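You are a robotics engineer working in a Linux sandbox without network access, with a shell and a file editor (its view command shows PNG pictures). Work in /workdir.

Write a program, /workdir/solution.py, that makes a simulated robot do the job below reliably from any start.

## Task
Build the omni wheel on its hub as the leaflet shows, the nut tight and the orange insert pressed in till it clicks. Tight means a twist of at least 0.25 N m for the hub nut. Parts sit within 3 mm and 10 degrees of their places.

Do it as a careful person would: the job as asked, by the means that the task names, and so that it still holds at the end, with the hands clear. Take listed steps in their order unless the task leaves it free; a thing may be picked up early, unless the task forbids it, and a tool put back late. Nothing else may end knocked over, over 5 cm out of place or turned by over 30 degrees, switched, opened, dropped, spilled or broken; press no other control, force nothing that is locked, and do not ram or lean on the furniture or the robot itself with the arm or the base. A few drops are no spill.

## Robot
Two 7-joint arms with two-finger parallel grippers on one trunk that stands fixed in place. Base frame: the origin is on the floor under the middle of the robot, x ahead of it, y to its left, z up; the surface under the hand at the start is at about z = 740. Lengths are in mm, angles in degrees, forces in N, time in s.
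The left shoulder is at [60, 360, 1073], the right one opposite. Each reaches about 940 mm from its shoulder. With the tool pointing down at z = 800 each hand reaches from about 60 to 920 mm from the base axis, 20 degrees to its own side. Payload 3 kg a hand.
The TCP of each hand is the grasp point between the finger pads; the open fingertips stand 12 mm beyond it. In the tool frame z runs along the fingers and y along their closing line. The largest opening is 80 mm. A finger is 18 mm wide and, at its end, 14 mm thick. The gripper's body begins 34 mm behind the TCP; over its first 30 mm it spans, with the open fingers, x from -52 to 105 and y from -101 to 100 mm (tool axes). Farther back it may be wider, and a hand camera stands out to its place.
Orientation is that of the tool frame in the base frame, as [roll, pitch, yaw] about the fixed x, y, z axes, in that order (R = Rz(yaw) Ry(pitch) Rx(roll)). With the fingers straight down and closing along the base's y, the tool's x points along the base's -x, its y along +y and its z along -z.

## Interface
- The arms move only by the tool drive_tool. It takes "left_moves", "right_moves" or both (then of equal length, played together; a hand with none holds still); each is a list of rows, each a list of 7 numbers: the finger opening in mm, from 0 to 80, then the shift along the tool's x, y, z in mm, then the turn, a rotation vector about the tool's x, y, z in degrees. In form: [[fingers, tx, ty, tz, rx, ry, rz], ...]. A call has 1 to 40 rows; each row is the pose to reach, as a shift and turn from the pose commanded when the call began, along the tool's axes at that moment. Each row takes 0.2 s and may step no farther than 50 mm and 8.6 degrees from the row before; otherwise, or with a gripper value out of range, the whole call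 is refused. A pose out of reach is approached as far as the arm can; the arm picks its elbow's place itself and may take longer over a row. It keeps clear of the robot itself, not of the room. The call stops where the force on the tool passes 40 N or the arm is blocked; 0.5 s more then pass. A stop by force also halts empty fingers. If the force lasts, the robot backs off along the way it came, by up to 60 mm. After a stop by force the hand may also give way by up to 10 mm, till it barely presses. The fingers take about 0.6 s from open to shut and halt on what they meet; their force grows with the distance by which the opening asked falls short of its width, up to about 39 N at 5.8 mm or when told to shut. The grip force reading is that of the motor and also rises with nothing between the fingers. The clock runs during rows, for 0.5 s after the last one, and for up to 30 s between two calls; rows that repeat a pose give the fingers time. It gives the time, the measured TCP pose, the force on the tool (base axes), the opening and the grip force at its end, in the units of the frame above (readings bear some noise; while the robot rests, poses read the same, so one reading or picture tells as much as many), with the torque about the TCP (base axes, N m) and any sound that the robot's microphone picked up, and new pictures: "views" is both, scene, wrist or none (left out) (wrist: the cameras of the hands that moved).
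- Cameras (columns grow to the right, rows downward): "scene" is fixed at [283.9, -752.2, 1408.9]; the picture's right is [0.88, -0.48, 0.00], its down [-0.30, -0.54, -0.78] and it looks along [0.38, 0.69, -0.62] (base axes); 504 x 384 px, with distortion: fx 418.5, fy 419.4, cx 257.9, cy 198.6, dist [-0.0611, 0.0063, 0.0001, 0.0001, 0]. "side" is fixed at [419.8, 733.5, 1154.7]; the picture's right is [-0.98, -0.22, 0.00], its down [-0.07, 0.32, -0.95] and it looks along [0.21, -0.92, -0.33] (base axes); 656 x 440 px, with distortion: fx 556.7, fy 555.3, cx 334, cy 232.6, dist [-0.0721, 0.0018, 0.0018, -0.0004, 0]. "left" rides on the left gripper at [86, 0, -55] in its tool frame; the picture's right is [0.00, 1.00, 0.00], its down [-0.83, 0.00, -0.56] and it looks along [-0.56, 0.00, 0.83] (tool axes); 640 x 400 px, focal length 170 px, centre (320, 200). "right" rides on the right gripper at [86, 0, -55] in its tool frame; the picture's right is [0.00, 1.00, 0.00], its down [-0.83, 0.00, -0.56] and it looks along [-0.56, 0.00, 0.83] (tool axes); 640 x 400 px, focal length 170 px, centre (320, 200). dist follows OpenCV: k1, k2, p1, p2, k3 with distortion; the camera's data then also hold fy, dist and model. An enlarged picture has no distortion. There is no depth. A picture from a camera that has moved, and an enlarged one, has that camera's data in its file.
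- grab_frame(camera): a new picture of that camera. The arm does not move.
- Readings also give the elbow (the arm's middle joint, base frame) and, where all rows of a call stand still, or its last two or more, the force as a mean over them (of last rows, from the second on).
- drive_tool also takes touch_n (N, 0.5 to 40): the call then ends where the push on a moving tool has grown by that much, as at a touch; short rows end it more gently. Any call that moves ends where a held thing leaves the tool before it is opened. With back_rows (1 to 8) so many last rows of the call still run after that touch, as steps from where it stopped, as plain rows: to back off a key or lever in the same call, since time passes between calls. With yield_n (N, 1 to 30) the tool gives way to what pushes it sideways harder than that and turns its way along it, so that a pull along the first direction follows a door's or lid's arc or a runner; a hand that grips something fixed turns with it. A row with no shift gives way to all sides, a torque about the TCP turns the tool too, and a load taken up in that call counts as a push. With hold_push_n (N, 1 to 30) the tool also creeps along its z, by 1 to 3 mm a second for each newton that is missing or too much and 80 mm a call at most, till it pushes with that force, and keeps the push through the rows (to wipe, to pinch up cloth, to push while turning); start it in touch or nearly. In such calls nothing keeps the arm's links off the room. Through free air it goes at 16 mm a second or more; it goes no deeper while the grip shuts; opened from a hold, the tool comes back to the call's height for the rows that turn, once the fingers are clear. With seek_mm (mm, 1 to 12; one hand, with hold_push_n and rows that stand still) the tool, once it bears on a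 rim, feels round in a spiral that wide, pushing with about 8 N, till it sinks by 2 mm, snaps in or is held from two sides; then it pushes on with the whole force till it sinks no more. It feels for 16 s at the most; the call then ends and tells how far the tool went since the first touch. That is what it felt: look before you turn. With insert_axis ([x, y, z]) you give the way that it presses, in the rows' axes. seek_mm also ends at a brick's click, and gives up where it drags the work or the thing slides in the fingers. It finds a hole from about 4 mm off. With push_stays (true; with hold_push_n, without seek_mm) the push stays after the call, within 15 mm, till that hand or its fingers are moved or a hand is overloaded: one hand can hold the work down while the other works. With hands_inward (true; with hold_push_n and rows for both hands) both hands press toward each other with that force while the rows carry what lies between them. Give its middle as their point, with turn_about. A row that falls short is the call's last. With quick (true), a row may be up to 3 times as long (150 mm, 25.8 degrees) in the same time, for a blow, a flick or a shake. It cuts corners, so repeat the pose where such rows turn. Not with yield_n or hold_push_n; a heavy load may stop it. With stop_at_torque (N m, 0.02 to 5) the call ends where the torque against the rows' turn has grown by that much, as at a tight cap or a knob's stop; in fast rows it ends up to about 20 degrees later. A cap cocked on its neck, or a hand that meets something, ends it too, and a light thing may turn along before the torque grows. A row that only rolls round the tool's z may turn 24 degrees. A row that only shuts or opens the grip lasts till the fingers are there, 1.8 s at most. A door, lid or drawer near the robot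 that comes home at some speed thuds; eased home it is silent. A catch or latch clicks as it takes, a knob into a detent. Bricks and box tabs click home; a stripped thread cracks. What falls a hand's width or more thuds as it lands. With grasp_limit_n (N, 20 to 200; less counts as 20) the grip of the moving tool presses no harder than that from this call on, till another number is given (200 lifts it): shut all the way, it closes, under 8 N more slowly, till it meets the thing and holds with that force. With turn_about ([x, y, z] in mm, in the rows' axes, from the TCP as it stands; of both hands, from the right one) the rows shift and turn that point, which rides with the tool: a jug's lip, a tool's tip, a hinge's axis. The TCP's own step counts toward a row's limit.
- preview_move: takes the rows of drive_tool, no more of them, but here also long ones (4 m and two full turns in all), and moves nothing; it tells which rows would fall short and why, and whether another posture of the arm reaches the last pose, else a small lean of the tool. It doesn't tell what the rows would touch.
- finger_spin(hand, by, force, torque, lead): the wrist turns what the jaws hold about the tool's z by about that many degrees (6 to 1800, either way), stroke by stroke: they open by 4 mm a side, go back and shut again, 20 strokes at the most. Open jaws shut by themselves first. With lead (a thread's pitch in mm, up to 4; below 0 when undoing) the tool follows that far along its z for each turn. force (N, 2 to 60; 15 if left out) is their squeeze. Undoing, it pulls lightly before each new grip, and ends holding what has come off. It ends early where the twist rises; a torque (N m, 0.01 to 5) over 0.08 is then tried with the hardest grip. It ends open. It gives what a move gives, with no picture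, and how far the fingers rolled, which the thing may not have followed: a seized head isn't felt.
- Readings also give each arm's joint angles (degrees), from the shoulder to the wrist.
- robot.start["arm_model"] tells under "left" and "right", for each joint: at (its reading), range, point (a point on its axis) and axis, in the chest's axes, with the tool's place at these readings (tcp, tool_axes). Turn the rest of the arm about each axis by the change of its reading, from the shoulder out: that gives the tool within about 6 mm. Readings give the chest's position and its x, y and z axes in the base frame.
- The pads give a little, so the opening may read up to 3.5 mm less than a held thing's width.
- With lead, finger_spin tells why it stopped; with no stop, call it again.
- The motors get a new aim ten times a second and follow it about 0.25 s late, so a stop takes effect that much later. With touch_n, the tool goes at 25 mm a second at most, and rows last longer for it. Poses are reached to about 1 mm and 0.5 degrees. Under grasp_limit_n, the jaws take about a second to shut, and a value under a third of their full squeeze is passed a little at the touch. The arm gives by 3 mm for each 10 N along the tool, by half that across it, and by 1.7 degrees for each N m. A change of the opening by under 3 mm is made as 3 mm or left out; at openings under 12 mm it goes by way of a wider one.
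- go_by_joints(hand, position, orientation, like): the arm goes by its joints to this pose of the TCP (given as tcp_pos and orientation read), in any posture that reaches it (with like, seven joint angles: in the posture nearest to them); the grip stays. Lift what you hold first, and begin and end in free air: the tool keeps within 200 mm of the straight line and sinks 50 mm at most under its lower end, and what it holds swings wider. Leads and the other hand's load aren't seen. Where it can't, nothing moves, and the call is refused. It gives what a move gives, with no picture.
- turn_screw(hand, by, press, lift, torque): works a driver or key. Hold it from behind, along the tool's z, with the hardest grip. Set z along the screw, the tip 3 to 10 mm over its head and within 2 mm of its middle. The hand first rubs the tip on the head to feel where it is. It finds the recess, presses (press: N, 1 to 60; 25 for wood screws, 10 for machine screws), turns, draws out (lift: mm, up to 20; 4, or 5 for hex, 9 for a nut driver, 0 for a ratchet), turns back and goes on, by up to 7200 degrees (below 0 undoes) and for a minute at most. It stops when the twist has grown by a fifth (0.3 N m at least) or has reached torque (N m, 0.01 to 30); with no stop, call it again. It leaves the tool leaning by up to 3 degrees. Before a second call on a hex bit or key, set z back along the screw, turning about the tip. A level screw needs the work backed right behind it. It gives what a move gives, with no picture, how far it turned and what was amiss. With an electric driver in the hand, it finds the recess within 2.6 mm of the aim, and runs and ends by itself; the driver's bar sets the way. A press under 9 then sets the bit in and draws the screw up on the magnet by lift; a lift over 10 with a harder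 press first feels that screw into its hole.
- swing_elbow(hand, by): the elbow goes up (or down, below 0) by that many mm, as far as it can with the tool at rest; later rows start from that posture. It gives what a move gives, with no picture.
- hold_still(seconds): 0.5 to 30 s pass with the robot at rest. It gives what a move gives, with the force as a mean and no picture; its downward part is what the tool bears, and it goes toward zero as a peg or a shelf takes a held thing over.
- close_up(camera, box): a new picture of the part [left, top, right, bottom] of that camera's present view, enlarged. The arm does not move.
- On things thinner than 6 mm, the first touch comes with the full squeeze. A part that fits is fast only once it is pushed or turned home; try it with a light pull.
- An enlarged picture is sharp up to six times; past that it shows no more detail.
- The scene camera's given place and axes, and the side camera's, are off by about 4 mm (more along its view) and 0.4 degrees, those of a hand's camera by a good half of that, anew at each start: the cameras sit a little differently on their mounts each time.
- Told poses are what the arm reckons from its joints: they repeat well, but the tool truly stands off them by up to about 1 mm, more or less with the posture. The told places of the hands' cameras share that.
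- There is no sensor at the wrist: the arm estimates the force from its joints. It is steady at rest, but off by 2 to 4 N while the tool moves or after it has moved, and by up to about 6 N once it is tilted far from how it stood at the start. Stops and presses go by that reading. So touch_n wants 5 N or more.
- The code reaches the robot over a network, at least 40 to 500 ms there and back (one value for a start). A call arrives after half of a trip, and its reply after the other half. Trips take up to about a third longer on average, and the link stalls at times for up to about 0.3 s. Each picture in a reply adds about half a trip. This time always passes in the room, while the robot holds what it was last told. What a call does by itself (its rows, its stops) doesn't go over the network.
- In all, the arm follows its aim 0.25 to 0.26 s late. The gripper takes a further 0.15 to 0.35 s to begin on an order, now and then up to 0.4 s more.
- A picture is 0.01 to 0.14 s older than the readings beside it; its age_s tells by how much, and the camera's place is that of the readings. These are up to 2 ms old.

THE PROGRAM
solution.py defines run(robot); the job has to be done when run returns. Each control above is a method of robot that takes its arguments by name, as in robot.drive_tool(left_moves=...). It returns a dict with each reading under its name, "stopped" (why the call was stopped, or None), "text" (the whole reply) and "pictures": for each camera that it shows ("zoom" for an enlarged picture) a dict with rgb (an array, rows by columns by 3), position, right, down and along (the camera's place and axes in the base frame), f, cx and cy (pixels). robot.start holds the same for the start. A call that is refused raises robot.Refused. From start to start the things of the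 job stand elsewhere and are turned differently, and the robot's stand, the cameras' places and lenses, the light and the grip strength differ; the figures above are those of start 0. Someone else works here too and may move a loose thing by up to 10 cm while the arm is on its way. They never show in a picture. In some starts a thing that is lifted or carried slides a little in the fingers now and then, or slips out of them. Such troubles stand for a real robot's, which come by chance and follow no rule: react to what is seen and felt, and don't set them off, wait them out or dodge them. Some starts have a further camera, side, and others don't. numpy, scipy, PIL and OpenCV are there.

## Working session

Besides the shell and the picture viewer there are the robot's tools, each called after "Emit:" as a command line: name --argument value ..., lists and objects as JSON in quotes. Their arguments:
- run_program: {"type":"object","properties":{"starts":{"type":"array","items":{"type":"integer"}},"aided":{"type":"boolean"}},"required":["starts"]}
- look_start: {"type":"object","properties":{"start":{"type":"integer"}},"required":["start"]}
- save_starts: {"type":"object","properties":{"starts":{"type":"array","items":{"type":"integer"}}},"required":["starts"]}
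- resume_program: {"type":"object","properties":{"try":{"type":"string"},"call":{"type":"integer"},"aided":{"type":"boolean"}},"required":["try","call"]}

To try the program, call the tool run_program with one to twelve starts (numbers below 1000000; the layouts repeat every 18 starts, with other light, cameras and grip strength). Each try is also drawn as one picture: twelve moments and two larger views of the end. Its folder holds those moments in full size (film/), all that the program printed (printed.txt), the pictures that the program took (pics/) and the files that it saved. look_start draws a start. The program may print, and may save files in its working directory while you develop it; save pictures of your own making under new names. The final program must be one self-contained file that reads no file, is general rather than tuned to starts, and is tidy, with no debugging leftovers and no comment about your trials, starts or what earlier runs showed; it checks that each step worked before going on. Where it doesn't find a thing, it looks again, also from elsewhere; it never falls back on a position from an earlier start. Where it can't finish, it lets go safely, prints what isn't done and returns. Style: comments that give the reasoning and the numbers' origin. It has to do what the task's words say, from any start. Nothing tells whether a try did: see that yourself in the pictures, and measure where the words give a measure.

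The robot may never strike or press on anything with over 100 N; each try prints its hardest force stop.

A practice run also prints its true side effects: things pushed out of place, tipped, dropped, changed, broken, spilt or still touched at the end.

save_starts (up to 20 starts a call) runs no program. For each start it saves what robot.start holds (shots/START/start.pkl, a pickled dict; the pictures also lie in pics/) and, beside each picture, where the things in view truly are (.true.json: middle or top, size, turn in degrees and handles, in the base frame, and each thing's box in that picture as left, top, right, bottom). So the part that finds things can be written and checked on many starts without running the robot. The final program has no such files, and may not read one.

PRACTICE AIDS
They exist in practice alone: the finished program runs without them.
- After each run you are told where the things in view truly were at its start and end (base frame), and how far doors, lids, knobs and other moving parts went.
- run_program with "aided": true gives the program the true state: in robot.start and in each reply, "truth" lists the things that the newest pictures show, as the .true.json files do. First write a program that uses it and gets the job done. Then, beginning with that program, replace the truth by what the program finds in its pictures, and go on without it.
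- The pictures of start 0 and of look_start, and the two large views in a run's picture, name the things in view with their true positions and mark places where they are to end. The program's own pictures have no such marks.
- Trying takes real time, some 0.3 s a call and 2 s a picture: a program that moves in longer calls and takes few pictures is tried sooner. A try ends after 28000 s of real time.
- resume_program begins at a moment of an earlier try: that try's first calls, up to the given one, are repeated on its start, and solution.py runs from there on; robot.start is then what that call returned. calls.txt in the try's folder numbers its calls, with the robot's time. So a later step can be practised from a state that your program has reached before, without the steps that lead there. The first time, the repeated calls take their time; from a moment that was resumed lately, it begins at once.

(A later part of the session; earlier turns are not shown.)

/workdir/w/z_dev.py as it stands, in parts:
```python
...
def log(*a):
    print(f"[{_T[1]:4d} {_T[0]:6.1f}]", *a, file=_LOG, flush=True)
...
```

Emit:
run_program --starts '[1,6,7,8,9,11,12,13,14,15,16,17]'

```text
start 1: the program ran to its end; ended at 809 s after 416 calls; force stops 0; side effects: none; picture: runs/024_start1/film.png
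truly, at the start (base frame, mm): white middle plate middle [779.0, 166.0, 755.0], turned -20.0 degrees; blue top plate middle [767.0, -163.0, 749.0], turned -167.0 degrees; red roller middle [849.0, 297.0, 750.0], turned 89.0 degrees; red roller middle [599.0, 70.0, 750.0], turned 163.0 degrees; red roller middle [582.0, -5.0, 750.0], turned 15.0 degrees; red roller middle [458.0, 47.0, 750.0], turned -44.0 degrees; red roller middle [680.0, 300.0, 750.0], turned -121.0 degrees; red roller middle [642.0, 336.0, 750.0], turned 55.0 degrees; red roller middle [566.0, -80.0, 750.0], turned -59.0 degrees; red roller middle [657.0, -101.0, 758.0], turned -96.0 degrees; red roller middle [600.0, -222.0, 758.0], turned -87.0 degrees; red roller middle [658.0, -327.0, 750.0], turned 155.0 degrees; red roller middle [422.0, -201.0, 750.0], turned 58.0 degrees; red roller middle [532.0, -264.0, 750.0], turned 76.0 degrees; hub nut middle [492.0, -68.0, 745.0], turned -34.0 degrees; orange hub insert middle [524.0, -185.0, 749.0], turned 66.0 degrees
truly, at the end (base frame, mm): white middle plate middle [690.0, 10.0, 788.0], turned -32.0 degrees; blue top plate middle [690.0, 10.0, 804.0], turned -151.0 degrees; red roller middle [743.0, 9.0, 792.0], turned -1.0 degrees; red roller middle [645.0, 37.0, 770.0], turned 148.0 degrees; red roller middle [645.0, -15.0, 770.0], turned 28.0 degrees; red roller middle [692.0, 62.0, 770.0], turned -91.0 degrees; red roller middle [639.0, 11.0, 792.0], turned 178.0 degrees; red roller middle [718.0, 55.0, 792.0], turned 59.0 degrees; red roller middle [734.0, -17.0, 770.0], turned -32.0 degrees; red roller middle [689.0, -42.0, 770.0], turned -92.0 degrees; red roller middle [736.0, 35.0, 770.0], turned -152.0 degrees; red roller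 middle [716.0, -35.0, 792.0], turned 119.0 degrees; red roller middle [663.0, -34.0, 792.0], turned 59.0 degrees; red roller middle [666.0, 56.0, 792.0], turned 119.0 degrees; hub nut middle [690.0, 10.0, 818.0], turned -34.0 degrees; orange hub insert middle [690.0, 10.0, 825.0], turned 96.0 degrees
The wheel is built.
calls 416 time 808.6

start 6: the program ran to its end; ended at 698 s after 403 calls; force stops 0; side effects: none; picture: runs/024_start6/film.png
truly, at the start (base frame, mm): white middle plate middle [794.0, 227.0, 755.0], turned -89.0 degrees; blue top plate middle [765.0, -203.0, 749.0], turned -122.0 degrees; red roller middle [431.0, 55.0, 750.0], turned 10.0 degrees; red roller middle [798.0, -73.0, 750.0], turned 98.0 degrees; red roller middle [454.0, -45.0, 750.0], turned 68.0 degrees; red roller middle [645.0, 325.0, 750.0], turned -85.0 degrees; red roller middle [412.0, 155.0, 750.0], turned 12.0 degrees; red roller middle [701.0, 222.0, 750.0], turned 168.0 degrees; red roller middle [523.0, -50.0, 750.0], turned -179.0 degrees; red roller middle [644.0, -263.0, 750.0], turned 114.0 degrees; red roller middle [580.0, -6.0, 750.0], turned 21.0 degrees; red roller middle [638.0, -321.0, 750.0], turned 73.0 degrees; red roller middle [482.0, 93.0, 750.0], turned 174.0 degrees; red roller middle [482.0, -139.0, 750.0], turned 29.0 degrees; hub nut middle [596.0, 66.0, 745.0], turned -117.0 degrees; orange hub insert middle [480.0, 188.0, 749.0], turned -9.0 degrees
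truly, at the end (base frame, mm): white middle plate middle [690.0, 10.0, 788.0], turned -92.0 degrees; blue top plate middle [690.0, 10.0, 804.0], turned -92.0 degrees; red roller middle [638.0, 11.0, 792.0], turned -2.0 degrees; red roller middle [665.0, 55.0, 792.0], turned -62.0 degrees; red roller middle [689.0, -42.0, 770.0], turned 88.0 degrees; red roller middle [717.0, 54.0, 792.0], turned -122.0 degrees; red roller middle [663.0, -34.0, 792.0], turned 58.0 degrees; red roller middle [646.0, 37.0, 770.0], turned 148.0 degrees; red roller middle [736.0, 34.0, 770.0], turned -153.0 degrees; red roller middle [715.0, -36.0, 792.0], turned 118.0 degrees; red roller middle [644.0, -15.0, 770.0], turned 28.0 degrees; red roller middle [742.0, 8.0, 792.0], turned 178.0 degrees; red roller middle [691.0, 62.0, 770.0], turned -92.0 degrees; red roller middle [734.0, -17.0, 770.0], turned 148.0 degrees; hub nut middle [690.0, 10.0, 818.0], turned -73.0 degrees; orange hub insert middle [690.0, 10.0, 825.0], turned -28.0 degrees
The wheel is built.
calls 403 time 697.9

start 7: the program ran to its end; ended at 789 s after 442 calls; force stops 0; side effects: none; picture: runs/024_start7/film.png
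truly, at the start (base frame, mm): white middle plate middle [773.0, 132.0, 755.0], turned 107.0 degrees; blue top plate middle [788.0, -401.0, 749.0], turned -1.0 degrees; red roller middle [461.0, 67.0, 750.0], turned -3.0 degrees; red roller middle [818.0, -67.0, 750.0], turned 98.0 degrees; red roller middle [720.0, -234.0, 750.0], turned -100.0 degrees; red roller middle [564.0, 213.0, 750.0], turned -171.0 degrees; red roller middle [518.0, 151.0, 750.0], turned 141.0 degrees; red roller middle [498.0, -57.0, 750.0], turned 115.0 degrees; red roller middle [459.0, -109.0, 750.0], turned 109.0 degrees; red roller middle [446.0, -43.0, 750.0], turned 165.0 degrees; red roller middle [542.0, -148.0, 750.0], turned -65.0 degrees; red roller middle [589.0, -422.0, 750.0], turned -11.0 degrees; red roller middle [827.0, -196.0, 750.0], turned 76.0 degrees; red roller middle [509.0, -263.0, 750.0], turned 169.0 degrees; hub nut middle [573.0, -44.0, 745.0], turned -113.0 degrees; orange hub insert middle [808.0, -130.0, 749.0], turned -153.0 degrees
truly, at the end (base frame, mm): white middle plate middle [690.0, -90.0, 788.0], turned 89.0 degrees; blue top plate middle [690.0, -90.0, 804.0], turned 29.0 degrees; red roller middle [638.0, -89.0, 792.0], turned -1.0 degrees; red roller middle [663.0, -134.0, 792.0], turned 59.0 degrees; red roller middle [689.0, -141.0, 770.0], turned -91.0 degrees; red roller middle [717.0, -45.0, 792.0], turned -121.0 degrees; red roller middle [665.0, -44.0, 792.0], turned 119.0 degrees; red roller middle [735.0, -117.0, 770.0], turned 149.0 degrees; red roller middle [644.0, -115.0, 770.0], turned 28.0 degrees; red roller middle [692.0, -37.0, 770.0], turned -91.0 degrees; red roller middle [646.0, -62.0, 770.0], turned -31.0 degrees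; red roller middle [742.0, -91.0, 792.0], turned -1.0 degrees; red roller middle [715.0, -136.0, 792.0], turned 119.0 degrees; red roller middle [736.0, -65.0, 770.0], turned -151.0 degrees; hub nut middle [690.0, -90.0, 818.0], turned -120.0 degrees; orange hub insert middle [690.0, -90.0, 825.0], turned 147.0 degrees
The wheel is built.
calls 442 time 789.1

start 8: the program ran to its end; ended at 971 s after 490 calls; force stops 0; side effects: none; picture: runs/024_start8/film.png
truly, at the start (base frame, mm): white middle plate middle [769.0, 56.0, 755.0], turned -85.0 degrees; blue top plate middle [773.0, -254.0, 749.0], turned -106.0 degrees; red roller middle [433.0, -44.0, 750.0], turned 108.0 degrees; red roller middle [518.0, 16.0, 750.0], turned 69.0 degrees; red roller middle [529.0, -230.0, 750.0], turned 49.0 degrees; red roller middle [460.0, 35.0, 750.0], turned -18.0 degrees; red roller middle [511.0, 173.0, 750.0], turned -164.0 degrees; red roller middle [657.0, 172.0, 753.0], turned 3.0 degrees; red roller middle [479.0, -337.0, 750.0], turned -11.0 degrees; red roller middle [827.0, -50.0, 750.0], turned -7.0 degrees; red roller middle [566.0, -391.0, 750.0], turned -20.0 degrees; red roller middle [580.0, -115.0, 750.0], turned -6.0 degrees; red roller middle [423.0, -134.0, 750.0], turned 134.0 degrees; red roller middle [761.0, -385.0, 750.0], turned 162.0 degrees; hub nut middle [517.0, -116.0, 745.0], turned -63.0 degrees; orange hub insert middle [503.0, -234.0, 749.0], turned 65.0 degrees
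truly, at the end (base frame, mm): white middle plate middle [690.0, -90.0, 788.0], turned -94.0 degrees; blue top plate middle [690.0, -90.0, 804.0], turned -94.0 degrees; red roller middle [643.0, -113.0, 770.0], turned -154.0 degrees; red roller middle [693.0, -38.0, 770.0], turned 86.0 degrees; red roller middle [719.0, -47.0, 792.0], turned 56.0 degrees; red roller middle [733.0, -119.0, 770.0], turned -34.0 degrees; red roller middle [638.0, -86.0, 792.0], turned 176.0 degrees; red roller middle [667.0, -43.0, 792.0], turned -64.0 degrees; red roller middle [742.0, -94.0, 792.0], turned -4.0 degrees; red roller middle [713.0, -136.0, 792.0], turned -64.0 degrees; red roller middle [661.0, -133.0, 792.0], turned 56.0 degrees; red roller middle [646.0, -61.0, 770.0], turned -34.0 degrees; red roller middle [686.0, -142.0, 770.0], turned 86.0 degrees; red roller middle [737.0, -67.0, 770.0], turned -154.0 degrees; hub nut middle [690.0, -90.0, 818.0], turned -64.0 degrees; orange hub insert middle [690.0, -90.0, 825.0], turned 79.0 degrees
Looking again, since the fingers closed to 25.0 mm on the roller
Looking again, since the insert does not sit in its place
The wheel is built.
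calls 490 time 971.1

start 9: the program ran to its end; ended at 1283 s after 782 calls; force stops 0; side effects: none; picture: runs/024_start9/film.png
truly, at the start (base frame, mm): white middle plate middle [778.0, 190.0, 755.0], turned -14.0 degrees; blue top plate middle [788.0, -276.0, 749.0], turned -180.0 degrees; red roller middle [460.0, 50.0, 750.0], turned -125.0 degrees; red roller middle [531.0, 247.0, 750.0], turned -158.0 degrees; red roller middle [457.0, 141.0, 750.0], turned -162.0 degrees; red roller middle [517.0, -39.0, 750.0], turned -61.0 degrees; red roller middle [564.0, 340.0, 750.0], turned -43.0 degrees; red roller middle [715.0, 299.0, 750.0], turned 87.0 degrees; red roller middle [661.0, -261.0, 750.0], turned 137.0 degrees; red roller middle [624.0, -325.0, 750.0], turned -85.0 degrees; red roller middle [514.0, -145.0, 750.0], turned -158.0 degrees; red roller middle [534.0, 123.0, 750.0], turned -113.0 degrees; red roller middle [478.0, -231.0, 750.0], turned 141.0 degrees; red roller middle [585.0, -32.0, 750.0], turned -29.0 degrees; hub nut middle [554.0, 50.0, 745.0], turned 151.0 degrees; orange hub insert middle [827.0, -27.0, 749.0], turned 99.0 degrees
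truly, at the end (base frame, mm): white middle plate middle [690.0, 10.0, 788.0], turned -34.0 degrees; blue top plate middle [690.0, 10.0, 804.0], turned -154.0 degrees; red roller middle [733.0, -19.0, 770.0], turned -34.0 degrees; red roller middle [713.0, -37.0, 792.0], turned 116.0 degrees; red roller middle [693.0, 62.0, 770.0], turned -94.0 degrees; red roller middle [686.0, -42.0, 770.0], turned -94.0 degrees; red roller middle [667.0, 57.0, 792.0], turned -64.0 degrees; red roller middle [718.0, 53.0, 792.0], turned 56.0 degrees; red roller middle [638.0, 13.0, 792.0], turned 176.0 degrees; red roller middle [661.0, -33.0, 792.0], turned -123.0 degrees; red roller middle [736.0, 33.0, 770.0], turned -154.0 degrees; red roller middle [643.0, -13.0, 770.0], turned -154.0 degrees; red roller middle [742.0, 7.0, 792.0], turned 176.0 degrees; red roller middle [646.0, 39.0, 770.0], turned -34.0 degrees; hub nut middle [690.0, 10.0, 818.0], turned 148.0 degrees; orange hub insert middle [690.0, 10.0, 825.0], turned 92.0 degrees
Looking again, since the white plate slipped from the fingers
Looking again, since the fingers closed to 0.0 mm on the top plate
Looking again, since the insert caught on the hub
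Looking again, since the insert caught on the hub
Looking again, since the insert caught on the hub
The wheel is built.
calls 782 time 1283.0

start 11: the program ran to its end; ended at 995 s after 581 calls; force stops 2, the hardest at 40 N; side effects: none; picture: runs/024_start11/film.png
truly, at the start (base frame, mm): white middle plate middle [753.0, 151.0, 755.0], turned -87.0 degrees; blue top plate middle [756.0, -227.0, 749.0], turned 4.0 degrees; red roller middle [761.0, 254.0, 750.0], turned -63.0 degrees; red roller middle [813.0, 29.0, 750.0], turned 133.0 degrees; red roller middle [793.0, -37.0, 750.0], turned 66.0 degrees; red roller middle [505.0, 145.0, 750.0], turned -64.0 degrees; red roller middle [553.0, -47.0, 750.0], turned -17.0 degrees; red roller middle [654.0, 313.0, 750.0], turned -107.0 degrees; red roller middle [419.0, -98.0, 750.0], turned -12.0 degrees; red roller middle [504.0, -248.0, 750.0], turned -33.0 degrees; red roller middle [461.0, -48.0, 750.0], turned 7.0 degrees; red roller middle [606.0, -189.0, 758.0], turned -62.0 degrees; red roller middle [514.0, -133.0, 750.0], turned 131.0 degrees; red roller middle [731.0, -334.0, 750.0], turned 54.0 degrees; hub nut middle [523.0, 57.0, 745.0], turned -33.0 degrees; orange hub insert middle [712.0, -93.0, 749.0], turned -90.0 degrees
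truly, at the end (base frame, mm): white middle plate middle [690.0, 10.0, 788.0], turned -94.0 degrees; blue top plate middle [690.0, 10.0, 804.0], turned 26.0 degrees; red roller middle [694.0, 62.0, 770.0], turned -95.0 degrees; red roller middle [668.0, 57.0, 792.0], turned 116.0 degrees; red roller middle [720.0, 53.0, 792.0], turned 56.0 degrees; red roller middle [643.0, -12.0, 770.0], turned -154.0 degrees; red roller middle [733.0, -19.0, 770.0], turned -34.0 degrees; red roller middle [742.0, 7.0, 792.0], turned 176.0 degrees; red roller middle [639.0, 14.0, 792.0], turned -4.0 degrees; red roller middle [713.0, -37.0, 792.0], turned -64.0 degrees; red roller middle [737.0, 33.0, 770.0], turned 26.0 degrees; red roller middle [647.0, 40.0, 770.0], turned -34.0 degrees; red roller middle [686.0, -42.0, 770.0], turned 86.0 degrees; red roller middle [662.0, -33.0, 792.0], turned 56.0 degrees; hub nut middle [690.0, 10.0, 818.0], turned -35.0 degrees; orange hub insert middle [690.0, 10.0, 825.0], turned -98.0 degrees
Looking again, since the insert caught on the hub
The wheel is built.
calls 581 time 995.1

start 12: the program ran to its end; ended at 744 s after 417 calls; force stops 0; side effects: none; picture: runs/024_start12/film.png
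truly, at the start (base frame, mm): white middle plate middle [766.0, 252.0, 755.0], turned 30.0 degrees; blue top plate middle [780.0, -102.0, 749.0], turned -95.0 degrees; red roller middle [472.0, 105.0, 750.0], turned -27.0 degrees; red roller middle [470.0, 51.0, 750.0], turned 98.0 degrees; red roller middle [533.0, 53.0, 750.0], turned 2.0 degrees; red roller middle [526.0, 313.0, 750.0], turned -96.0 degrees; red roller middle [494.0, 172.0, 750.0], turned 116.0 degrees; red roller middle [625.0, 334.0, 750.0], turned -157.0 degrees; red roller middle [410.0, 161.0, 750.0], turned 21.0 degrees; red roller middle [581.0, 55.0, 750.0], turned -17.0 degrees; red roller middle [769.0, -219.0, 750.0], turned 77.0 degrees; red roller middle [530.0, -103.0, 750.0], turned 168.0 degrees; red roller middle [573.0, -260.0, 750.0], turned 51.0 degrees; red roller middle [493.0, -13.0, 750.0], turned -4.0 degrees; hub nut middle [823.0, 18.0, 745.0], turned -4.0 degrees; orange hub insert middle [647.0, -230.0, 749.0], turned 55.0 degrees
truly, at the end (base frame, mm): white middle plate middle [690.0, 60.0, 788.0], turned 28.0 degrees; blue top plate middle [690.0, 60.0, 804.0], turned -92.0 degrees; red roller middle [734.0, 32.0, 770.0], turned -32.0 degrees; red roller middle [692.0, 112.0, 770.0], turned 88.0 degrees; red roller middle [736.0, 84.0, 770.0], turned 28.0 degrees; red roller middle [718.0, 104.0, 792.0], turned -122.0 degrees; red roller middle [688.0, 8.0, 770.0], turned 88.0 degrees; red roller middle [742.0, 59.0, 792.0], turned 178.0 degrees; red roller middle [663.0, 16.0, 792.0], turned 59.0 degrees; red roller middle [646.0, 87.0, 770.0], turned -32.0 degrees; red roller middle [714.0, 14.0, 792.0], turned 118.0 degrees; red roller middle [638.0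, 62.0, 792.0], turned 178.0 degrees; red roller middle [665.0, 105.0, 792.0], turned -62.0 degrees; red roller middle [645.0, 35.0, 770.0], turned 28.0 degrees; hub nut middle [690.0, 60.0, 818.0], turned -71.0 degrees; orange hub insert middle [690.0, 60.0, 825.0], turned 82.0 degrees
The wheel is built.
calls 417 time 744.4

start 13: the program ran to its end; ended at 822 s after 449 calls; force stops 0; side effects: none; picture: runs/024_start13/film.png
truly, at the start (base frame, mm): white middle plate middle [784.0, 277.0, 755.0], turned -12.0 degrees; blue top plate middle [764.0, -161.0, 749.0], turned 87.0 degrees; red roller middle [634.0, 391.0, 750.0], turned 127.0 degrees; red roller middle [659.0, 186.0, 758.0], turned 96.0 degrees; red roller middle [478.0, 176.0, 750.0], turned -109.0 degrees; red roller middle [819.0, 66.0, 750.0], turned 8.0 degrees; red roller middle [522.0, 25.0, 750.0], turned 4.0 degrees; red roller middle [406.0, 235.0, 750.0], turned 110.0 degrees; red roller middle [445.0, -89.0, 750.0], turned 158.0 degrees; red roller middle [605.0, -232.0, 750.0], turned -135.0 degrees; red roller middle [588.0, -190.0, 750.0], turned 40.0 degrees; red roller middle [716.0, 169.0, 750.0], turned -64.0 degrees; red roller middle [544.0, -36.0, 750.0], turned -170.0 degrees; red roller middle [444.0, 58.0, 750.0], turned -11.0 degrees; hub nut middle [817.0, 153.0, 745.0], turned 180.0 degrees; orange hub insert middle [449.0, -32.0, 749.0], turned 96.0 degrees
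truly, at the end (base frame, mm): white middle plate middle [690.0, 60.0, 788.0], turned -34.0 degrees; blue top plate middle [690.0, 60.0, 804.0], turned 86.0 degrees; red roller middle [719.0, 103.0, 792.0], turned 56.0 degrees; red roller middle [646.0, 89.0, 770.0], turned 146.0 degrees; red roller middle [686.0, 8.0, 770.0], turned -94.0 degrees; red roller middle [741.0, 56.0, 792.0], turned -4.0 degrees; red roller middle [737.0, 83.0, 770.0], turned 26.0 degrees; red roller middle [667.0, 106.0, 792.0], turned 116.0 degrees; red roller middle [638.0, 63.0, 792.0], turned 176.0 degrees; red roller middle [713.0, 13.0, 792.0], turned -64.0 degrees; red roller middle [660.0, 17.0, 792.0], turned 56.0 degrees; red roller middle [694.0, 112.0, 770.0], turned -94.0 degrees; red roller middle [644.0, 37.0, 770.0], turned -154.0 degrees; red roller middle [733.0, 31.0, 770.0], turned -34.0 degrees; hub nut middle [690.0, 60.0, 818.0], turned -171.0 degrees; orange hub insert middle [449.0, -32.0, 749.0], turned 96.0 degrees
Looking again, since the nut does not sit in its place
Looking again, since no loose nut is in sight
Looking again, since no loose nut is in sight
Looking again, since no loose nut is in sight
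Not done: not in the wheel: 1 x nut, 1 x insert.
calls 449 time 821.8

start 14: the program ran to its end; ended at 898 s after 535 calls; force stops 0; side effects: none; picture: runs/024_start14/film.png
truly, at the start (base frame, mm): white middle plate middle [777.0, 349.0, 755.0], turned 74.0 degrees; blue top plate middle [775.0, -116.0, 749.0], turned -112.0 degrees; red roller middle [710.0, 213.0, 750.0], turned -92.0 degrees; red roller middle [567.0, 397.0, 750.0], turned 128.0 degrees; red roller middle [588.0, 153.0, 750.0], turned -82.0 degrees; red roller middle [554.0, 62.0, 750.0], turned 105.0 degrees; red roller middle [516.0, 293.0, 750.0], turned -55.0 degrees; red roller middle [834.0, 232.0, 750.0], turned -78.0 degrees; red roller middle [696.0, -236.0, 750.0], turned 134.0 degrees; red roller middle [418.0, -68.0, 750.0], turned -57.0 degrees; red roller middle [485.0, -42.0, 750.0], turned -124.0 degrees; red roller middle [523.0, 199.0, 750.0], turned -65.0 degrees; red roller middle [452.0, 78.0, 750.0], turned 82.0 degrees; red roller middle [558.0, -45.0, 750.0], turned 165.0 degrees; hub nut middle [797.0, 54.0, 745.0], turned 20.0 degrees; orange hub insert middle [800.0, 135.0, 749.0], turned -147.0 degrees
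truly, at the end (base frame, mm): white middle plate middle [690.0, 110.0, 788.0], turned 28.0 degrees; blue top plate middle [690.0, 110.0, 804.0], turned -92.0 degrees; red roller middle [692.0, 162.0, 770.0], turned -92.0 degrees; red roller middle [638.0, 112.0, 792.0], turned 178.0 degrees; red roller middle [646.0, 137.0, 770.0], turned -32.0 degrees; red roller middle [736.0, 135.0, 770.0], turned 28.0 degrees; red roller middle [717.0, 154.0, 792.0], turned -122.0 degrees; red roller middle [644.0, 86.0, 770.0], turned 28.0 degrees; red roller middle [714.0, 64.0, 792.0], turned 118.0 degrees; red roller middle [663.0, 66.0, 792.0], turned 58.0 degrees; red roller middle [742.0, 108.0, 792.0], turned 178.0 degrees; red roller middle [688.0, 58.0, 770.0], turned -92.0 degrees; red roller middle [665.0, 156.0, 792.0], turned 118.0 degrees; red roller middle [734.0, 83.0, 770.0], turned 148.0 degrees; hub nut middle [690.0, 110.0, 818.0], turned 30.0 degrees; orange hub insert middle [690.0, 110.0, 825.0], turned -152.0 degrees
Looking again, since the nut is no longer where it was
Looking again, since the insert caught on the hub
The wheel is built.
calls 535 time 898.0

start 15: the program ran to its end; ended at 930 s after 532 calls; force stops 2, the hardest at 42 N; side effects: none; picture: runs/024_start15/film.png
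truly, at the start (base frame, mm): white middle plate middle [764.0, 379.0, 755.0], turned 147.0 degrees; blue top plate middle [799.0, -116.0, 749.0], turned 179.0 degrees; red roller middle [494.0, 244.0, 750.0], turned -92.0 degrees; red roller middle [501.0, 203.0, 750.0], turned -99.0 degrees; red roller middle [754.0, 212.0, 750.0], turned -44.0 degrees; red roller middle [824.0, 189.0, 750.0], turned 180.0 degrees; red roller middle [793.0, 99.0, 750.0], turned -79.0 degrees; red roller middle [720.0, 220.0, 750.0], turned 146.0 degrees; red roller middle [675.0, -229.0, 750.0], turned -93.0 degrees; red roller middle [615.0, -205.0, 750.0], turned 20.0 degrees; red roller middle [529.0, 138.0, 750.0], turned -98.0 degrees; red roller middle [496.0, -37.0, 750.0], turned 98.0 degrees; red roller middle [738.0, 14.0, 750.0], turned -5.0 degrees; red roller middle [444.0, 188.0, 750.0], turned -11.0 degrees; hub nut middle [608.0, 148.0, 745.0], turned -143.0 degrees; orange hub insert middle [522.0, 51.0, 749.0], turned -28.0 degrees
truly, at the end (base frame, mm): white middle plate middle [690.0, 110.0, 788.0], turned 146.0 degrees; blue top plate middle [690.0, 110.0, 804.0], turned -154.0 degrees; red roller middle [719.0, 153.0, 792.0], turned -124.0 degrees; red roller middle [687.0, 58.0, 770.0], turned -94.0 degrees; red roller middle [713.0, 63.0, 792.0], turned -64.0 degrees; red roller middle [646.0, 139.0, 770.0], turned 146.0 degrees; red roller middle [733.0, 81.0, 770.0], turned 146.0 degrees; red roller middle [694.0, 162.0, 770.0], turned 86.0 degrees; red roller middle [638.0, 113.0, 792.0], turned 176.0 degrees; red roller middle [661.0, 66.0, 792.0], turned 56.0 degrees; red roller middle [643.0, 87.0, 770.0], turned 26.0 degrees; red roller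 middle [667.0, 156.0, 792.0], turned 116.0 degrees; red roller middle [737.0, 133.0, 770.0], turned 26.0 degrees; red roller middle [742.0, 106.0, 792.0], turned -4.0 degrees; hub nut middle [690.0, 110.0, 818.0], turned -173.0 degrees; orange hub insert middle [690.0, 110.0, 830.0], turned -10.0 degrees
Looking again, since the insert did not click
Looking again, since the insert is no longer where it was
Looking again, since no loose insert is in sight
Looking again, since no loose insert is in sight
Not done: not in the wheel: 1 x insert.
calls 532 time 929.5

start 16: the program ran to its end; ended at 751 s after 426 calls; force stops 0; side effects: none; picture: runs/024_start16/film.png
truly, at the start (base frame, mm): white middle plate middle [751.0, 290.0, 755.0], turned -84.0 degrees; blue top plate middle [750.0, -33.0, 749.0], turned -97.0 degrees; red roller middle [532.0, 449.0, 750.0], turned 20.0 degrees; red roller middle [627.0, 254.0, 758.0], turned 89.0 degrees; red roller middle [528.0, 240.0, 750.0], turned 135.0 degrees; red roller middle [532.0, 384.0, 750.0], turned 13.0 degrees; red roller middle [455.0, 269.0, 750.0], turned -159.0 degrees; red roller middle [417.0, 104.0, 750.0], turned 2.0 degrees; red roller middle [527.0, 57.0, 750.0], turned -65.0 degrees; red roller middle [624.0, -214.0, 750.0], turned -66.0 degrees; red roller middle [574.0, -134.0, 758.0], turned -2.0 degrees; red roller middle [596.0, 45.0, 750.0], turned 89.0 degrees; red roller middle [516.0, -27.0, 750.0], turned 158.0 degrees; red roller middle [811.0, 61.0, 750.0], turned -86.0 degrees; hub nut middle [526.0, 159.0, 745.0], turned -19.0 degrees; orange hub insert middle [526.0, -134.0, 749.0], turned -49.0 degrees
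truly, at the end (base frame, mm): white middle plate middle [690.0, 111.0, 788.0], turned -92.0 degrees; blue top plate middle [690.0, 110.0, 804.0], turned -92.0 degrees; red roller middle [715.0, 65.0, 792.0], turned -62.0 degrees; red roller middle [736.0, 135.0, 770.0], turned 28.0 degrees; red roller middle [644.0, 86.0, 770.0], turned -151.0 degrees; red roller middle [665.0, 156.0, 792.0], turned -62.0 degrees; red roller middle [638.0, 112.0, 792.0], turned 177.0 degrees; red roller middle [742.0, 109.0, 792.0], turned -2.0 degrees; red roller middle [646.0, 138.0, 770.0], turned -32.0 degrees; red roller middle [663.0, 66.0, 792.0], turned -122.0 degrees; red roller middle [734.0, 83.0, 770.0], turned -32.0 degrees; red roller middle [691.0, 162.0, 770.0], turned 88.0 degrees; red roller middle [689.0, 58.0, 770.0], turned 88.0 degrees; red roller middle [717.0, 155.0, 792.0], turned -122.0 degrees; hub nut middle [690.0, 110.0, 818.0], turned -21.0 degrees; orange hub insert middle [690.0, 110.0, 825.0], turned -39.0 degrees
The wheel is built.
calls 426 time 751.4

start 17: the program ran to its end; ended at 728 s after 444 calls; force stops 0; side effects: none; picture: runs/024_start17/film.png
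truly, at the start (base frame, mm): white middle plate middle [768.0, 252.0, 755.0], turned -76.0 degrees; blue top plate middle [754.0, -74.0, 749.0], turned 0.0 degrees; red roller middle [622.0, 330.0, 750.0], turned 45.0 degrees; red roller middle [785.0, 128.0, 750.0], turned -36.0 degrees; red roller middle [528.0, 70.0, 750.0], turned 42.0 degrees; red roller middle [586.0, 194.0, 758.0], turned 65.0 degrees; red roller middle [442.0, 91.0, 750.0], turned 30.0 degrees; red roller middle [523.0, -13.0, 750.0], turned 16.0 degrees; red roller middle [430.0, 186.0, 750.0], turned 85.0 degrees; red roller middle [519.0, -71.0, 750.0], turned -85.0 degrees; red roller middle [525.0, -201.0, 750.0], turned -36.0 degrees; red roller middle [617.0, -287.0, 750.0], turned -172.0 degrees; red roller middle [744.0, -254.0, 750.0], turned 27.0 degrees; red roller middle [424.0, -37.0, 750.0], turned 77.0 degrees; hub nut middle [465.0, 262.0, 745.0], turned 10.0 degrees; orange hub insert middle [814.0, 54.0, 749.0], turned -7.0 degrees
truly, at the end (base frame, mm): white middle plate middle [690.0, 61.0, 788.0], turned -92.0 degrees; blue top plate middle [690.0, 61.0, 804.0], turned 28.0 degrees; red roller middle [735.0, 33.0, 770.0], turned -32.0 degrees; red roller middle [666.0, 106.0, 792.0], turned -62.0 degrees; red roller middle [644.0, 36.0, 770.0], turned 28.0 degrees; red roller middle [692.0, 112.0, 770.0], turned 88.0 degrees; red roller middle [688.0, 8.0, 770.0], turned 88.0 degrees; red roller middle [736.0, 85.0, 770.0], turned 28.0 degrees; red roller middle [742.0, 58.0, 792.0], turned -2.0 degrees; red roller middle [646.0, 88.0, 770.0], turned -32.0 degrees; red roller middle [638.0, 62.0, 792.0], turned -2.0 degrees; red roller middle [715.0, 15.0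, 792.0], turned -62.0 degrees; red roller middle [662.0, 17.0, 792.0], turned 58.0 degrees; red roller middle [717.0, 105.0, 792.0], turned 58.0 degrees; hub nut middle [690.0, 60.0, 818.0], turned 5.0 degrees; orange hub insert middle [690.0, 60.0, 825.0], turned -64.0 degrees
The wheel is built.
calls 444 time 728.0
```

```bash
cd /workdir; cat > w/ins.sh <<'EOF'
#!/bin/bash
# ins.sh run : log from the first insert fetch to the hub, compact
n=$(grep -n "fit nut" runs/$1/log.txt | tail -1 | cut -d: -f1)
tail -n +$n runs/$1/log.txt | grep -v -E "aligned|find |fit roller|fit top|    from" | sed -E 's/drive_tool stopped in row ([0-9]+) \([a-z]+ hand\): the force on the tool changed by as much as was asked; the commanded pose now lies on the row.s line, as far along as the tool got/touch r\1/; s/\(the readings are from after the stop\); the commanded pose is now the measured one//' | cut -c1-${2:-150}
EOF
chmod +x w/ins.sh; for s in 1 6 12; do echo == $s; w/ins.sh 024_start$s; done; echo == 15; w/ins.sh 024_start15 | head -24
```

```text
== 1
[ 374  741.6]    fit nut 0.69 [690.14   9.23 813.85] h30.9 t1.0 d[-0.38 -0.24  0.34][-0.62  0.81  0.01]
[ 378  745.7]    fit hub 1.00 [690.35   9.28 774.03] h28.7 t0.0 d[-0.1   0.27  0.42][ 0. -0.  0.]
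[ 378  745.7] PICK insert right c0.1 w25 o37 [ 524.57 -185.42  740.57] h5.5 t0.0 -> [689.09  10.48 815.46] lean [ 0. -0.] [ 0. -0.] yaw 6 31
[ 380  750.8]    fit insert 0.77 [ 525.43 -185.47  739.48] h4.0 t1.3 d[ 0.85 -0.13 -1.09][ 0.4  -1.19 -1.55]
[ 385  759.2]    got w23.8 held [ 0.47  0.   23.62]
[ 387  763.1]    fit insert 0.97 [689.36   9.18 832.52] h31.0 t0.8 d[ 0.39 -0.52  0.34][-0.38 -0.9   0.49]
[ 387  763.1]    held [ 0.09 -0.53 23.28] [ 0.18 -0.9  -0.37]
[ 394  771.8]    ! touch r6 None [0.1, -0.7, -1.2] [-0.1, -0.6, 1.6]
[ 394  771.8]    lowered by 9.1 f6: [691.1   9.7 845.1]
[ 399  777.7]    ! touch r5 None [-0.3, -0.9, -1.1] [-1.0, 1.4, 0.0]
[ 399  777.7]    lowered by 9.3 f6: [690.4  10.  845. ]
[ 401  780.6]    ! touch r6 None [-0.4, -0.9, -1.3] [-0.3, 0.5, 0.5]
[ 401  780.6]    lowered by 8.8 f6: [691.4  10.9 843.9]
[ 406  790.8]    lowered by 16.0 f20: [690.9  10.2 847.3]
[ 410  797.5]    ! drive_tool None snap [-1.9, -0.3, -1.3] [-5.7, -3.7, 19.2]
[ 410  797.5]    lowered by 19.0 f30: [690.7   9.7 846.4]
[ 413  800.8]    fit insert 0.67 [691.28  10.05 814.5 ] h34.1 t0.9 d[ 1.18  0.23 -1.11][-0.21 -0.85  5.47]
== 6
[ 348  634.0]    fit nut 0.62 [690.5    9.19 813.74] h30.2 t1.5 d[-0.41  0.19  0.93][ 1.45  0.2  -0.01]
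[ 352  637.6]    fit hub 1.00 [690.47   9.28 773.55] h28.0 t0.0 d[-0.48 -0.08  0.77][ 0. -0. -0.]
[ 352  637.6] PICK insert right c0.0 w25 o37 [478.32 186.96 738.94] h-10.5 t0.0 -> [689.26   9.11 814.86] lean [ 0. -0.] [ 0. -0.] yaw 64 45
[ 354  641.8]    fit insert 0.85 [481.46 188.69 738.64] h-7.8 t0.9 d[ 2.78  2.27 -0.3 ][ 0.77 -0.36  2.71]
[ 358  647.9]    got w23.4 held [ 0.15  0.   23.46]
[ 360  651.5]    fit insert 0.96 [689.93   8.43 833.22] h27.7 t1.7 d[ 0.8  -0.41  0.86][ 0.26 -1.1  -3.04]
[ 360  651.5]    held [-0.52 -0.59 22.59] [ 0.15 -1.37 17.73]
[ 368  659.0]    ! touch r7 None [0.6, -0.4, -0.3] [0.1, 0.1, 0.1]
[ 368  659.0]    lowered by 9.7 f6: [690.7   9.6 843.6]
[ 371  662.5]    ! touch r7 None [0.4, 0.1, -0.2] [-0.3, -0.5, -0.2]
[ 371  662.5]    lowered by 8.9 f6: [690.9   9.8 843.6]
[ 379  669.5]    ! touch r5 None [0.8, 0.2, 0.0] [-0.3, -1.0, 0.4]
[ 379  669.5]    lowered by 9.2 f6: [690.9   9.9 843.4]
[ 388  677.4]    ! touch r6 None [0.5, -0.1, 0.1] [-0.3, 0.2, 0.3]
[ 388  677.4]    lowered by 9.2 f6: [690.9  10.6 842.8]
[ 397  688.5]    ! touch r9 snap [0.0, -0.2, 0.7] [-0.8, -0.6, 0.6]
[ 397  688.5]    lowered by 16.0 f20: [690.5  10.2 846.5]
[ 400  691.1]    fit insert 0.78 [691.23  10.17 814.53] h33.4 t0.4 d[ 1.1   0.43 -0.25][ 0.1  -0.42  5.41]
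== 12
[ 387  692.9]    fit nut 0.57 [690.62  59.72 814.22] h30.7 t0.8 d[-0.24 -0.54  1.11][ 0.67 -0.43 -0.01]
[ 391  699.3]    fit hub 1.00 [690.77  59.97 774.44] h28.3 t0.0 d[-0.33 -0.3   0.79][ 0. -0. -0.]
[ 391  699.3] PICK insert right c0.0 w25 o37 [ 648.31 -230.28  740.29] h-2.2 t0.0 -> [689.61  59.76 815.55] lean [ 0. -0.] [ 0. -0.] yaw 73 106
[ 393  704.1]    fit insert 0.88 [ 648.41 -228.98  739.2 ] h-4.8 t0.7 d[ 0.06  1.3  -1.09][ 0.67 -0.15 -2.69]
[ 397  710.6]    got w23.4 held [-0.09  0.   23.19]
[ 399  714.5]    fit insert 0.84 [689.51  60.61 832.91] h88.7 t1.3 d[ 0.48 -0.27 -0.5 ][ 0.15 -0.73 -1.52]
[ 399  714.5]    held [-0.48 -0.39 23.69] [ 0.54 -0.83 16.86]
[ 402  718.7]    ! touch r7 None [-0.4, -0.1, 0.8] [0.1, -3.0, 1.7]
[ 402  718.7]    lowered by 10.2 f6: [691.7  60.4 844.4]
[ 407  728.0]    lowered by 16.0 f20: [690.9  61.1 848.1]
[ 411  734.1]    ! drive_tool None snap [0.5, -0.5, 1.3] [-4.9, -3.2, 20.6]
[ 411  734.1]    lowered by 19.0 f30: [691.2  60.9 847.2]
[ 414  736.9]    fit insert 0.72 [690.7   60.76 815.44] h23.2 t0.2 d[ 0.3   0.73 -0.21][ 0.19 -0.12 -5.03]
== 15
[ 401  712.8]    fit nut 0.55 [691.72 109.46 813.56] h28.9 t1.0 d[-0.28 -0.12  0.53][ 1.01 -0.13 -0.01]
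[ 405  717.8]    fit hub 0.73 [692.08 110.14 772.98] h25.3 t0.0 d[0.02 0.24 0.31][-0.  0.  0.]
[ 405  717.8] PICK insert right c0.3 w25 o37 [522.07  49.95 740.82] h-30.9 t0.0 -> [690.89 108.87 815.27] lean [ 6.73 -1.92] [ 6.73 -1.94] yaw 74 74
[ 407  721.7]    fit insert 0.92 [524.65  52.85 738.47] h-28.8 t0.7 d[ 0.72  3.81 -2.35][0.63 0.19 2.18]
[ 411  728.0]    got w23.7 held [ 1.51  0.   24.83]
[ 413  731.2]    fit insert 0.58 [691.73 109.78 832.72] h28.0 t0.4 d[ 0.93 -0.57  0.05][ 0.49 -0.29 -0.85]
[ 413  731.2]    fit insert 0.58 [693.17 112.35 831.85] h15.2 t12.2 d[-3.93 -6.39 -0.82][ -2.67  -2.86 -12.6 ]
[ 413  731.2]    fit insert 0.65 [693.01 111.37 832.73] h6.4 t13.0 d[-0.69 -3.31 -0.56][  6.9  -11.2  -21.63]
[ 413  731.2]    fit insert 0.59 [691.6  109.68 832.78] h25.1 t0.6 d[ 1.04 -0.32 -0.64][ 9.57 -7.74 -3.56]
[ 413  731.2]    fit insert 0.58 [694.37 115.72 828.54] h10.4 t8.6 d[-1.49 -4.24  0.19][ -6.66  -0.97 -17.68]
[ 413  731.2]    fit insert 0.58 [694.48 116.1  828.08] h11.4 t8.0 d[ 2.44 -0.29 -0.24][  2.4   -7.59 -17.23]
[ 413  731.2]    fit insert 0.57 [694.74 117.62 826.75] h0.0 t6.2 d[ 7.19  4.74 -0.01][ 12.85 -11.86 -28.83]
[ 413  731.2]    fit insert 0.59 [692.73 111.55 832.66] h13.3 t12.5 d[-1.04 -3.22 -0.26][ -1.64  -2.54 -14.52]
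[ 413  731.2]    fit insert 0.61 [693.18 112.01 831.98] h0.1 t12.0 d[ 3.27  0.69 -0.68][  6.19 -10.46 -28.  ]
[ 413  731.2]    fit insert 0.54 [694.68 116.49 827.53] h2.5 t7.7 d[10.98  8.19 -2.56][ 11.52 -13.91 -26.54]
[ 413  731.2]    fit insert 0.65 [694.24 115.49 828.74] h11.5 t8.8 d[ 1.83 -0.81  0.02][ -6.41  -1.08 -16.57]
[ 413  731.2]    fit insert 0.60 [694.64 116.24 827.9 ] h7.6 t8.1 d[6.14 3.28 0.21][  1.72  -7.9  -21.01]
[ 413  731.2]    fit insert 0.43 [696.09 126.39 815.64] h1.2 t18.2 d[17.4  16.69 -7.36][ -4.8    3.73 -26.53]
[ 413  731.2]    fit insert 0.62 [692.86 111.56 832.57] h10.4 t12.4 d[ 2.57  0.25 -0.78][ -2.34  -2.99 -17.42]
[ 413  731.2]    fit insert 0.61 [692.9  111.39 832.76] h8.2 t12.9 d[6.23 3.79 0.72][  7.53 -10.61 -19.81]
[ 413  731.2]    fit insert 0.54 [694.05 116.85 827.6 ] h11.3 t6.3 d[13.92 12.15 -0.81][ 12.99 -12.62 -17.52]
[ 413  731.2]    fit insert 0.61 [694.19 115.64 828.57] h11.3 t8.2 d[ 5.34  2.85 -0.59][ -6.42  -0.48 -16.85]
[ 413  731.2]    fit insert 0.32 [688.   100.16 829.4 ] h5.4 t28.8 d[-3.93 -4.1   2.28][-21.65  18.89 -19.69]
[ 413  731.2]    fit insert 0.30 [686.19  94.27 832.96] h13.3 t28.5 d[-5.4  -5.46  4.11][-11.9   11.22 -11.82]
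```

```bash
cd /workdir; echo == 9; w/ins.sh 024_start9 130 | grep -v "touch r" | head -42; echo == 13; grep -E "fit nut|find nut|spin|TROUBLE" runs/024_start13/log.txt | tail -22 | cut -c1-140
```

```text
== 9
[ 453  827.6]    fit nut 0.60 [690.31  10.6  814.29] h29.0 t0.2 d[-0.08  0.36  0.93][-0.13 -0.09 -0.  ]
[ 457  830.6]    fit hub 0.99 [690.23  10.51 774.12] h25.7 t0.0 d[-0.54 -0.14  0.73][ 0. -0.  0.]
[ 457  830.6] PICK insert right c0.1 w25 o37 [447.36 -18.73 740.95] h-7.3 t0.0 -> [691.41  10.47 815.27] lean [ 0. -0.] [ 0. -0.] 
[ 459  834.7]    fit insert 0.80 [447.36 -16.95 739.2 ] h-0.5 t1.0 d[-0.23  1.77 -1.76][ 0.94 -0.4   6.75]
[ 464  841.6]    got w24.0 held [-0.1  0.  23.4]
[ 466  845.2]    fit insert 0.95 [692.41  10.32 832.87] h27.4 t0.9 d[0.42 0.18 0.28][-0.1  -1.16 -1.31]
[ 466  845.2]    held [-0.51  0.18 23.13] [ 0.3  -0.96  1.35]
[ 474  852.8]    lowered by 9.6 f6: [690.5  10.1 844.3]
[ 476  855.2]    lowered by 8.8 f6: [690.6  10.1 844.3]
[ 481  859.6]    lowered by 8.6 f6: [690.5  10.6 844.5]
[ 488  866.0]    lowered by 8.7 f6: [690.7  10.6 844.2]
[ 494  871.5]    lowered by 8.6 f6: [690.1  10.9 844.5]
[ 499  876.3]    lowered by 8.5 f6: [689.5  10.2 844.2]
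[ 503  880.3]    lowered by 8.6 f6: [690.5   9.9 844.5]
[ 507  884.4]    lowered by 8.8 f6: [690.7   9.9 844.4]
[ 507  884.4] TROUBLE the insert caught on the hub
[ 509  891.2]    lowered by 19.5 f6: [468.5 -85.4 762.7]
[ 511  894.2] set down [468.64 -85.1  739.97] h0.2 t0.0
[ 543  945.7] survey 1 leaflet 863.8058476074292
[ 547  958.5]    fit hub 1.00 [692.32  10.12 772.93] h25.8 t0.0 d[-0.31 -0.1   0.63][ 0. -0.  0.]
[ 547  958.5] PICK insert left c0.0 w25 o37 [466.97 -84.14 740.4 ] h-0.5 t0.0 -> [691.41  10.47 815.27] lean [ 0. -0.] [ 0. -0.] y
[ 549  962.6]    fit insert 0.87 [469.4  -85.54 738.72] h0.9 t1.1 d[ 2.45 -1.38 -1.68][ 0.23 -1.1   1.43]
[ 553  968.8]    got w24.0 held [ 0.3   0.   23.68]
[ 555  972.2]    fit insert 0.95 [691.63   8.57 831.85] h22.6 t0.9 d[ 0.22 -1.66 -0.08][ 0.08 -0.96 -2.48]
[ 555  972.2]    held [ 0.09 -1.66 23.76] [ 0.03 -0.97  2.84]
[ 558  975.8]    lowered by 9.5 f6: [692.1  11.9 844. ]
[ 563  980.6]    lowered by 8.9 f6: [692.3  11.5 844.1]
[ 569  986.2]    lowered by 9.0 f6: [692.8  11.9 844.1]
[ 578  994.3]    lowered by 8.8 f6: [692.1  12.  844. ]
[ 585 1000.7]    lowered by 8.5 f6: [691.6  11.8 844.1]
[ 590 1005.6]    lowered by 9.2 f6: [691.3  11.7 844. ]
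[ 593 1008.9]    lowered by 9.3 f6: [692.3  11.2 844.2]
[ 602 1016.9]    lowered by 8.8 f6: [692.7  11.6 843.9]
[ 602 1016.9] TROUBLE the insert caught on the hub
[ 604 1023.9]    lowered by 19.5 f6: [ 489.  -151.3  762.5]
[ 606 1027.0] set down [ 488.63 -152.98  739.97] h0.2 t0.0
[ 637 1076.9] survey 1 leaflet 863.8058476074292
[ 641 1090.2]    fit hub 1.00 [692.14  10.19 773.22] h25.9 t0.0 d[-0.41 -0.47  0.69][ 0. -0.  0.]
[ 641 1090.2] PICK insert left c0.0 w25 o37 [ 485.39 -151.16  740.13] h1.9 t0.0 -> [691.41  10.47 815.27] lean [ 0. -0.] [ 0. -0.]
[ 643 1094.6]    fit insert 0.83 [ 488.44 -151.34  738.26] h3.4 t1.1 d[ 3.04 -0.28 -1.86][ 0.26 -1.06  1.48]
[ 648 1101.5]    got w23.7 held [-0.66  0.   23.94]
[ 650 1105.1]    fit insert 0.94 [693.8    9.58 831.66] h23.3 t1.4 d[ 0.64 -2.15  0.48][-0.2  -1.26 -2.48]
== 13
[ 341  533.9]    fit nut 0.45 [691.24  58.66 832.45] h27.8 t0.9 d[ 7.59 -1.18  1.99][ -0.77 -11.96  -0.05]
[ 341  533.9]    fit nut 0.30 [690.83  58.94 829.82] h27.7 t13.3 d[ 0.72 -0.79  1.96][-0.95 -1.23 -0.  ]
[ 341  533.9]    fit nut 0.34 [691.6   62.24 826.67] h27.2 t15.6 d[ 5.83  1.8  -0.41][12.85 -8.92  0.47]
[ 341  533.9]    fit nut 0.11 [689.92  61.14 822.4 ] h27.9 t21.8 d[ 8.05  1.63 -3.11][-0.6   9.77  0.25]
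[ 350  620.6]    ! finger_spin the twist at the wrist rose to the torque asked for None [0.6, -0.8, -0.5] [0.1, -0.6, -0.6]
[ 350  620.6]    spin 1103.0 8
[ 351  634.9]    ! finger_spin the twist at the wrist rose to the torque asked for None [0.1, -0.7, -0.5] [0.2, 0.2, -0.7]
[ 351  634.9]    spin 7.0 2
[ 353  636.0]    fit nut 0.37 [692.2   59.59 816.48] h28.0 t4.1 d[0.48 0.3  3.45][-0.59  4.07  0.  ]
[ 353  636.0] TROUBLE the nut does not sit in its place
[ 360  652.2]    find nut []
[ 360  652.2]    find nut []
[ 386  695.5]    find nut []
[ 386  695.5] TROUBLE no loose nut is in sight
[ 391  714.7]    find nut []
[ 391  714.7]    find nut []
[ 417  757.9]    find nut []
[ 417  757.9] TROUBLE no loose nut is in sight
[ 422  776.5]    find nut []
[ 422  776.5]    find nut []
[ 449  821.8]    find nut []
[ 449  821.8] TROUBLE no loose nut is in sight
```

```bash
cd /workdir/w; grep -E "fit nut" ../runs/024_start13/log.txt | head -3 | cut -c1-120; python fits.py 024_start13 341:0 353 024_start15 413:0 401 407 024_start8 $(grep -E "fit insert" ../runs/024_start8/log.txt | sed -E 's/^\[ *([0-9]+).*/\1/' | tail -1); w=$(cd ..; w/ins.sh 024_start8 130 | tail -12); echo "$w"
```

```text
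[ 335  523.9]    fit nut 0.77 [819.14 152.39 740.05] h0.0 t0.3 d[0.38 0.29 0.34][-0.2  -0.19  0.  ]
[ 341  533.9]    fit nut 0.46 [691.27  58.67 832.43] h27.7 t0.9 d[-0.49 -1.22 -0.22][-0.79  0.04  0.  ]
[ 341  533.9]    fit nut 0.44 [691.21  58.63 832.46] h28.0 t0.8 d[-8.95 -1.28  0.41][-0.75 11.93  0.49]
[ 427  873.3]    held [-0.52 -0.63 23.22] [-0.72 -0.77 43.31]
[ 434  882.2]    ! touch r7 None [0.7, 0.2, -1.2] [0.0, -0.5, 1.1]
[ 434  882.2]    lowered by 10.4 f6: [690.8 -90.7 843.4]
[ 443  892.1]    ! touch r6 None [0.5, 0.3, -2.0] [-0.7, 0.2, 1.5]
[ 443  892.1]    lowered by 8.4 f6: [690.8 -90.8 843.4]
[ 448  897.9]    ! touch r5 None [0.0, 1.6, -1.4] [-0.9, 0.2, 1.0]
[ 448  897.9]    lowered by 8.1 f6: [691.  -89.5 843.2]
[ 455  909.8]    ! touch r12 snap [0.9, 0.6, 0.7] [-0.2, 0.1, 1.3]
[ 455  909.8]    lowered by 16.0 f20: [691.2 -89.3 846.2]
[ 458  912.9]    fit insert 0.39 [690.16 -89.14 814.31] h19.4 t0.4 d[-0.34  0.96 -0.32][ 0.29  0.25 -6.37]
[ 458  912.9] TROUBLE the insert does not sit in its place
[ 490  971.1] survey 0 leaflet 862.0646658647257
```

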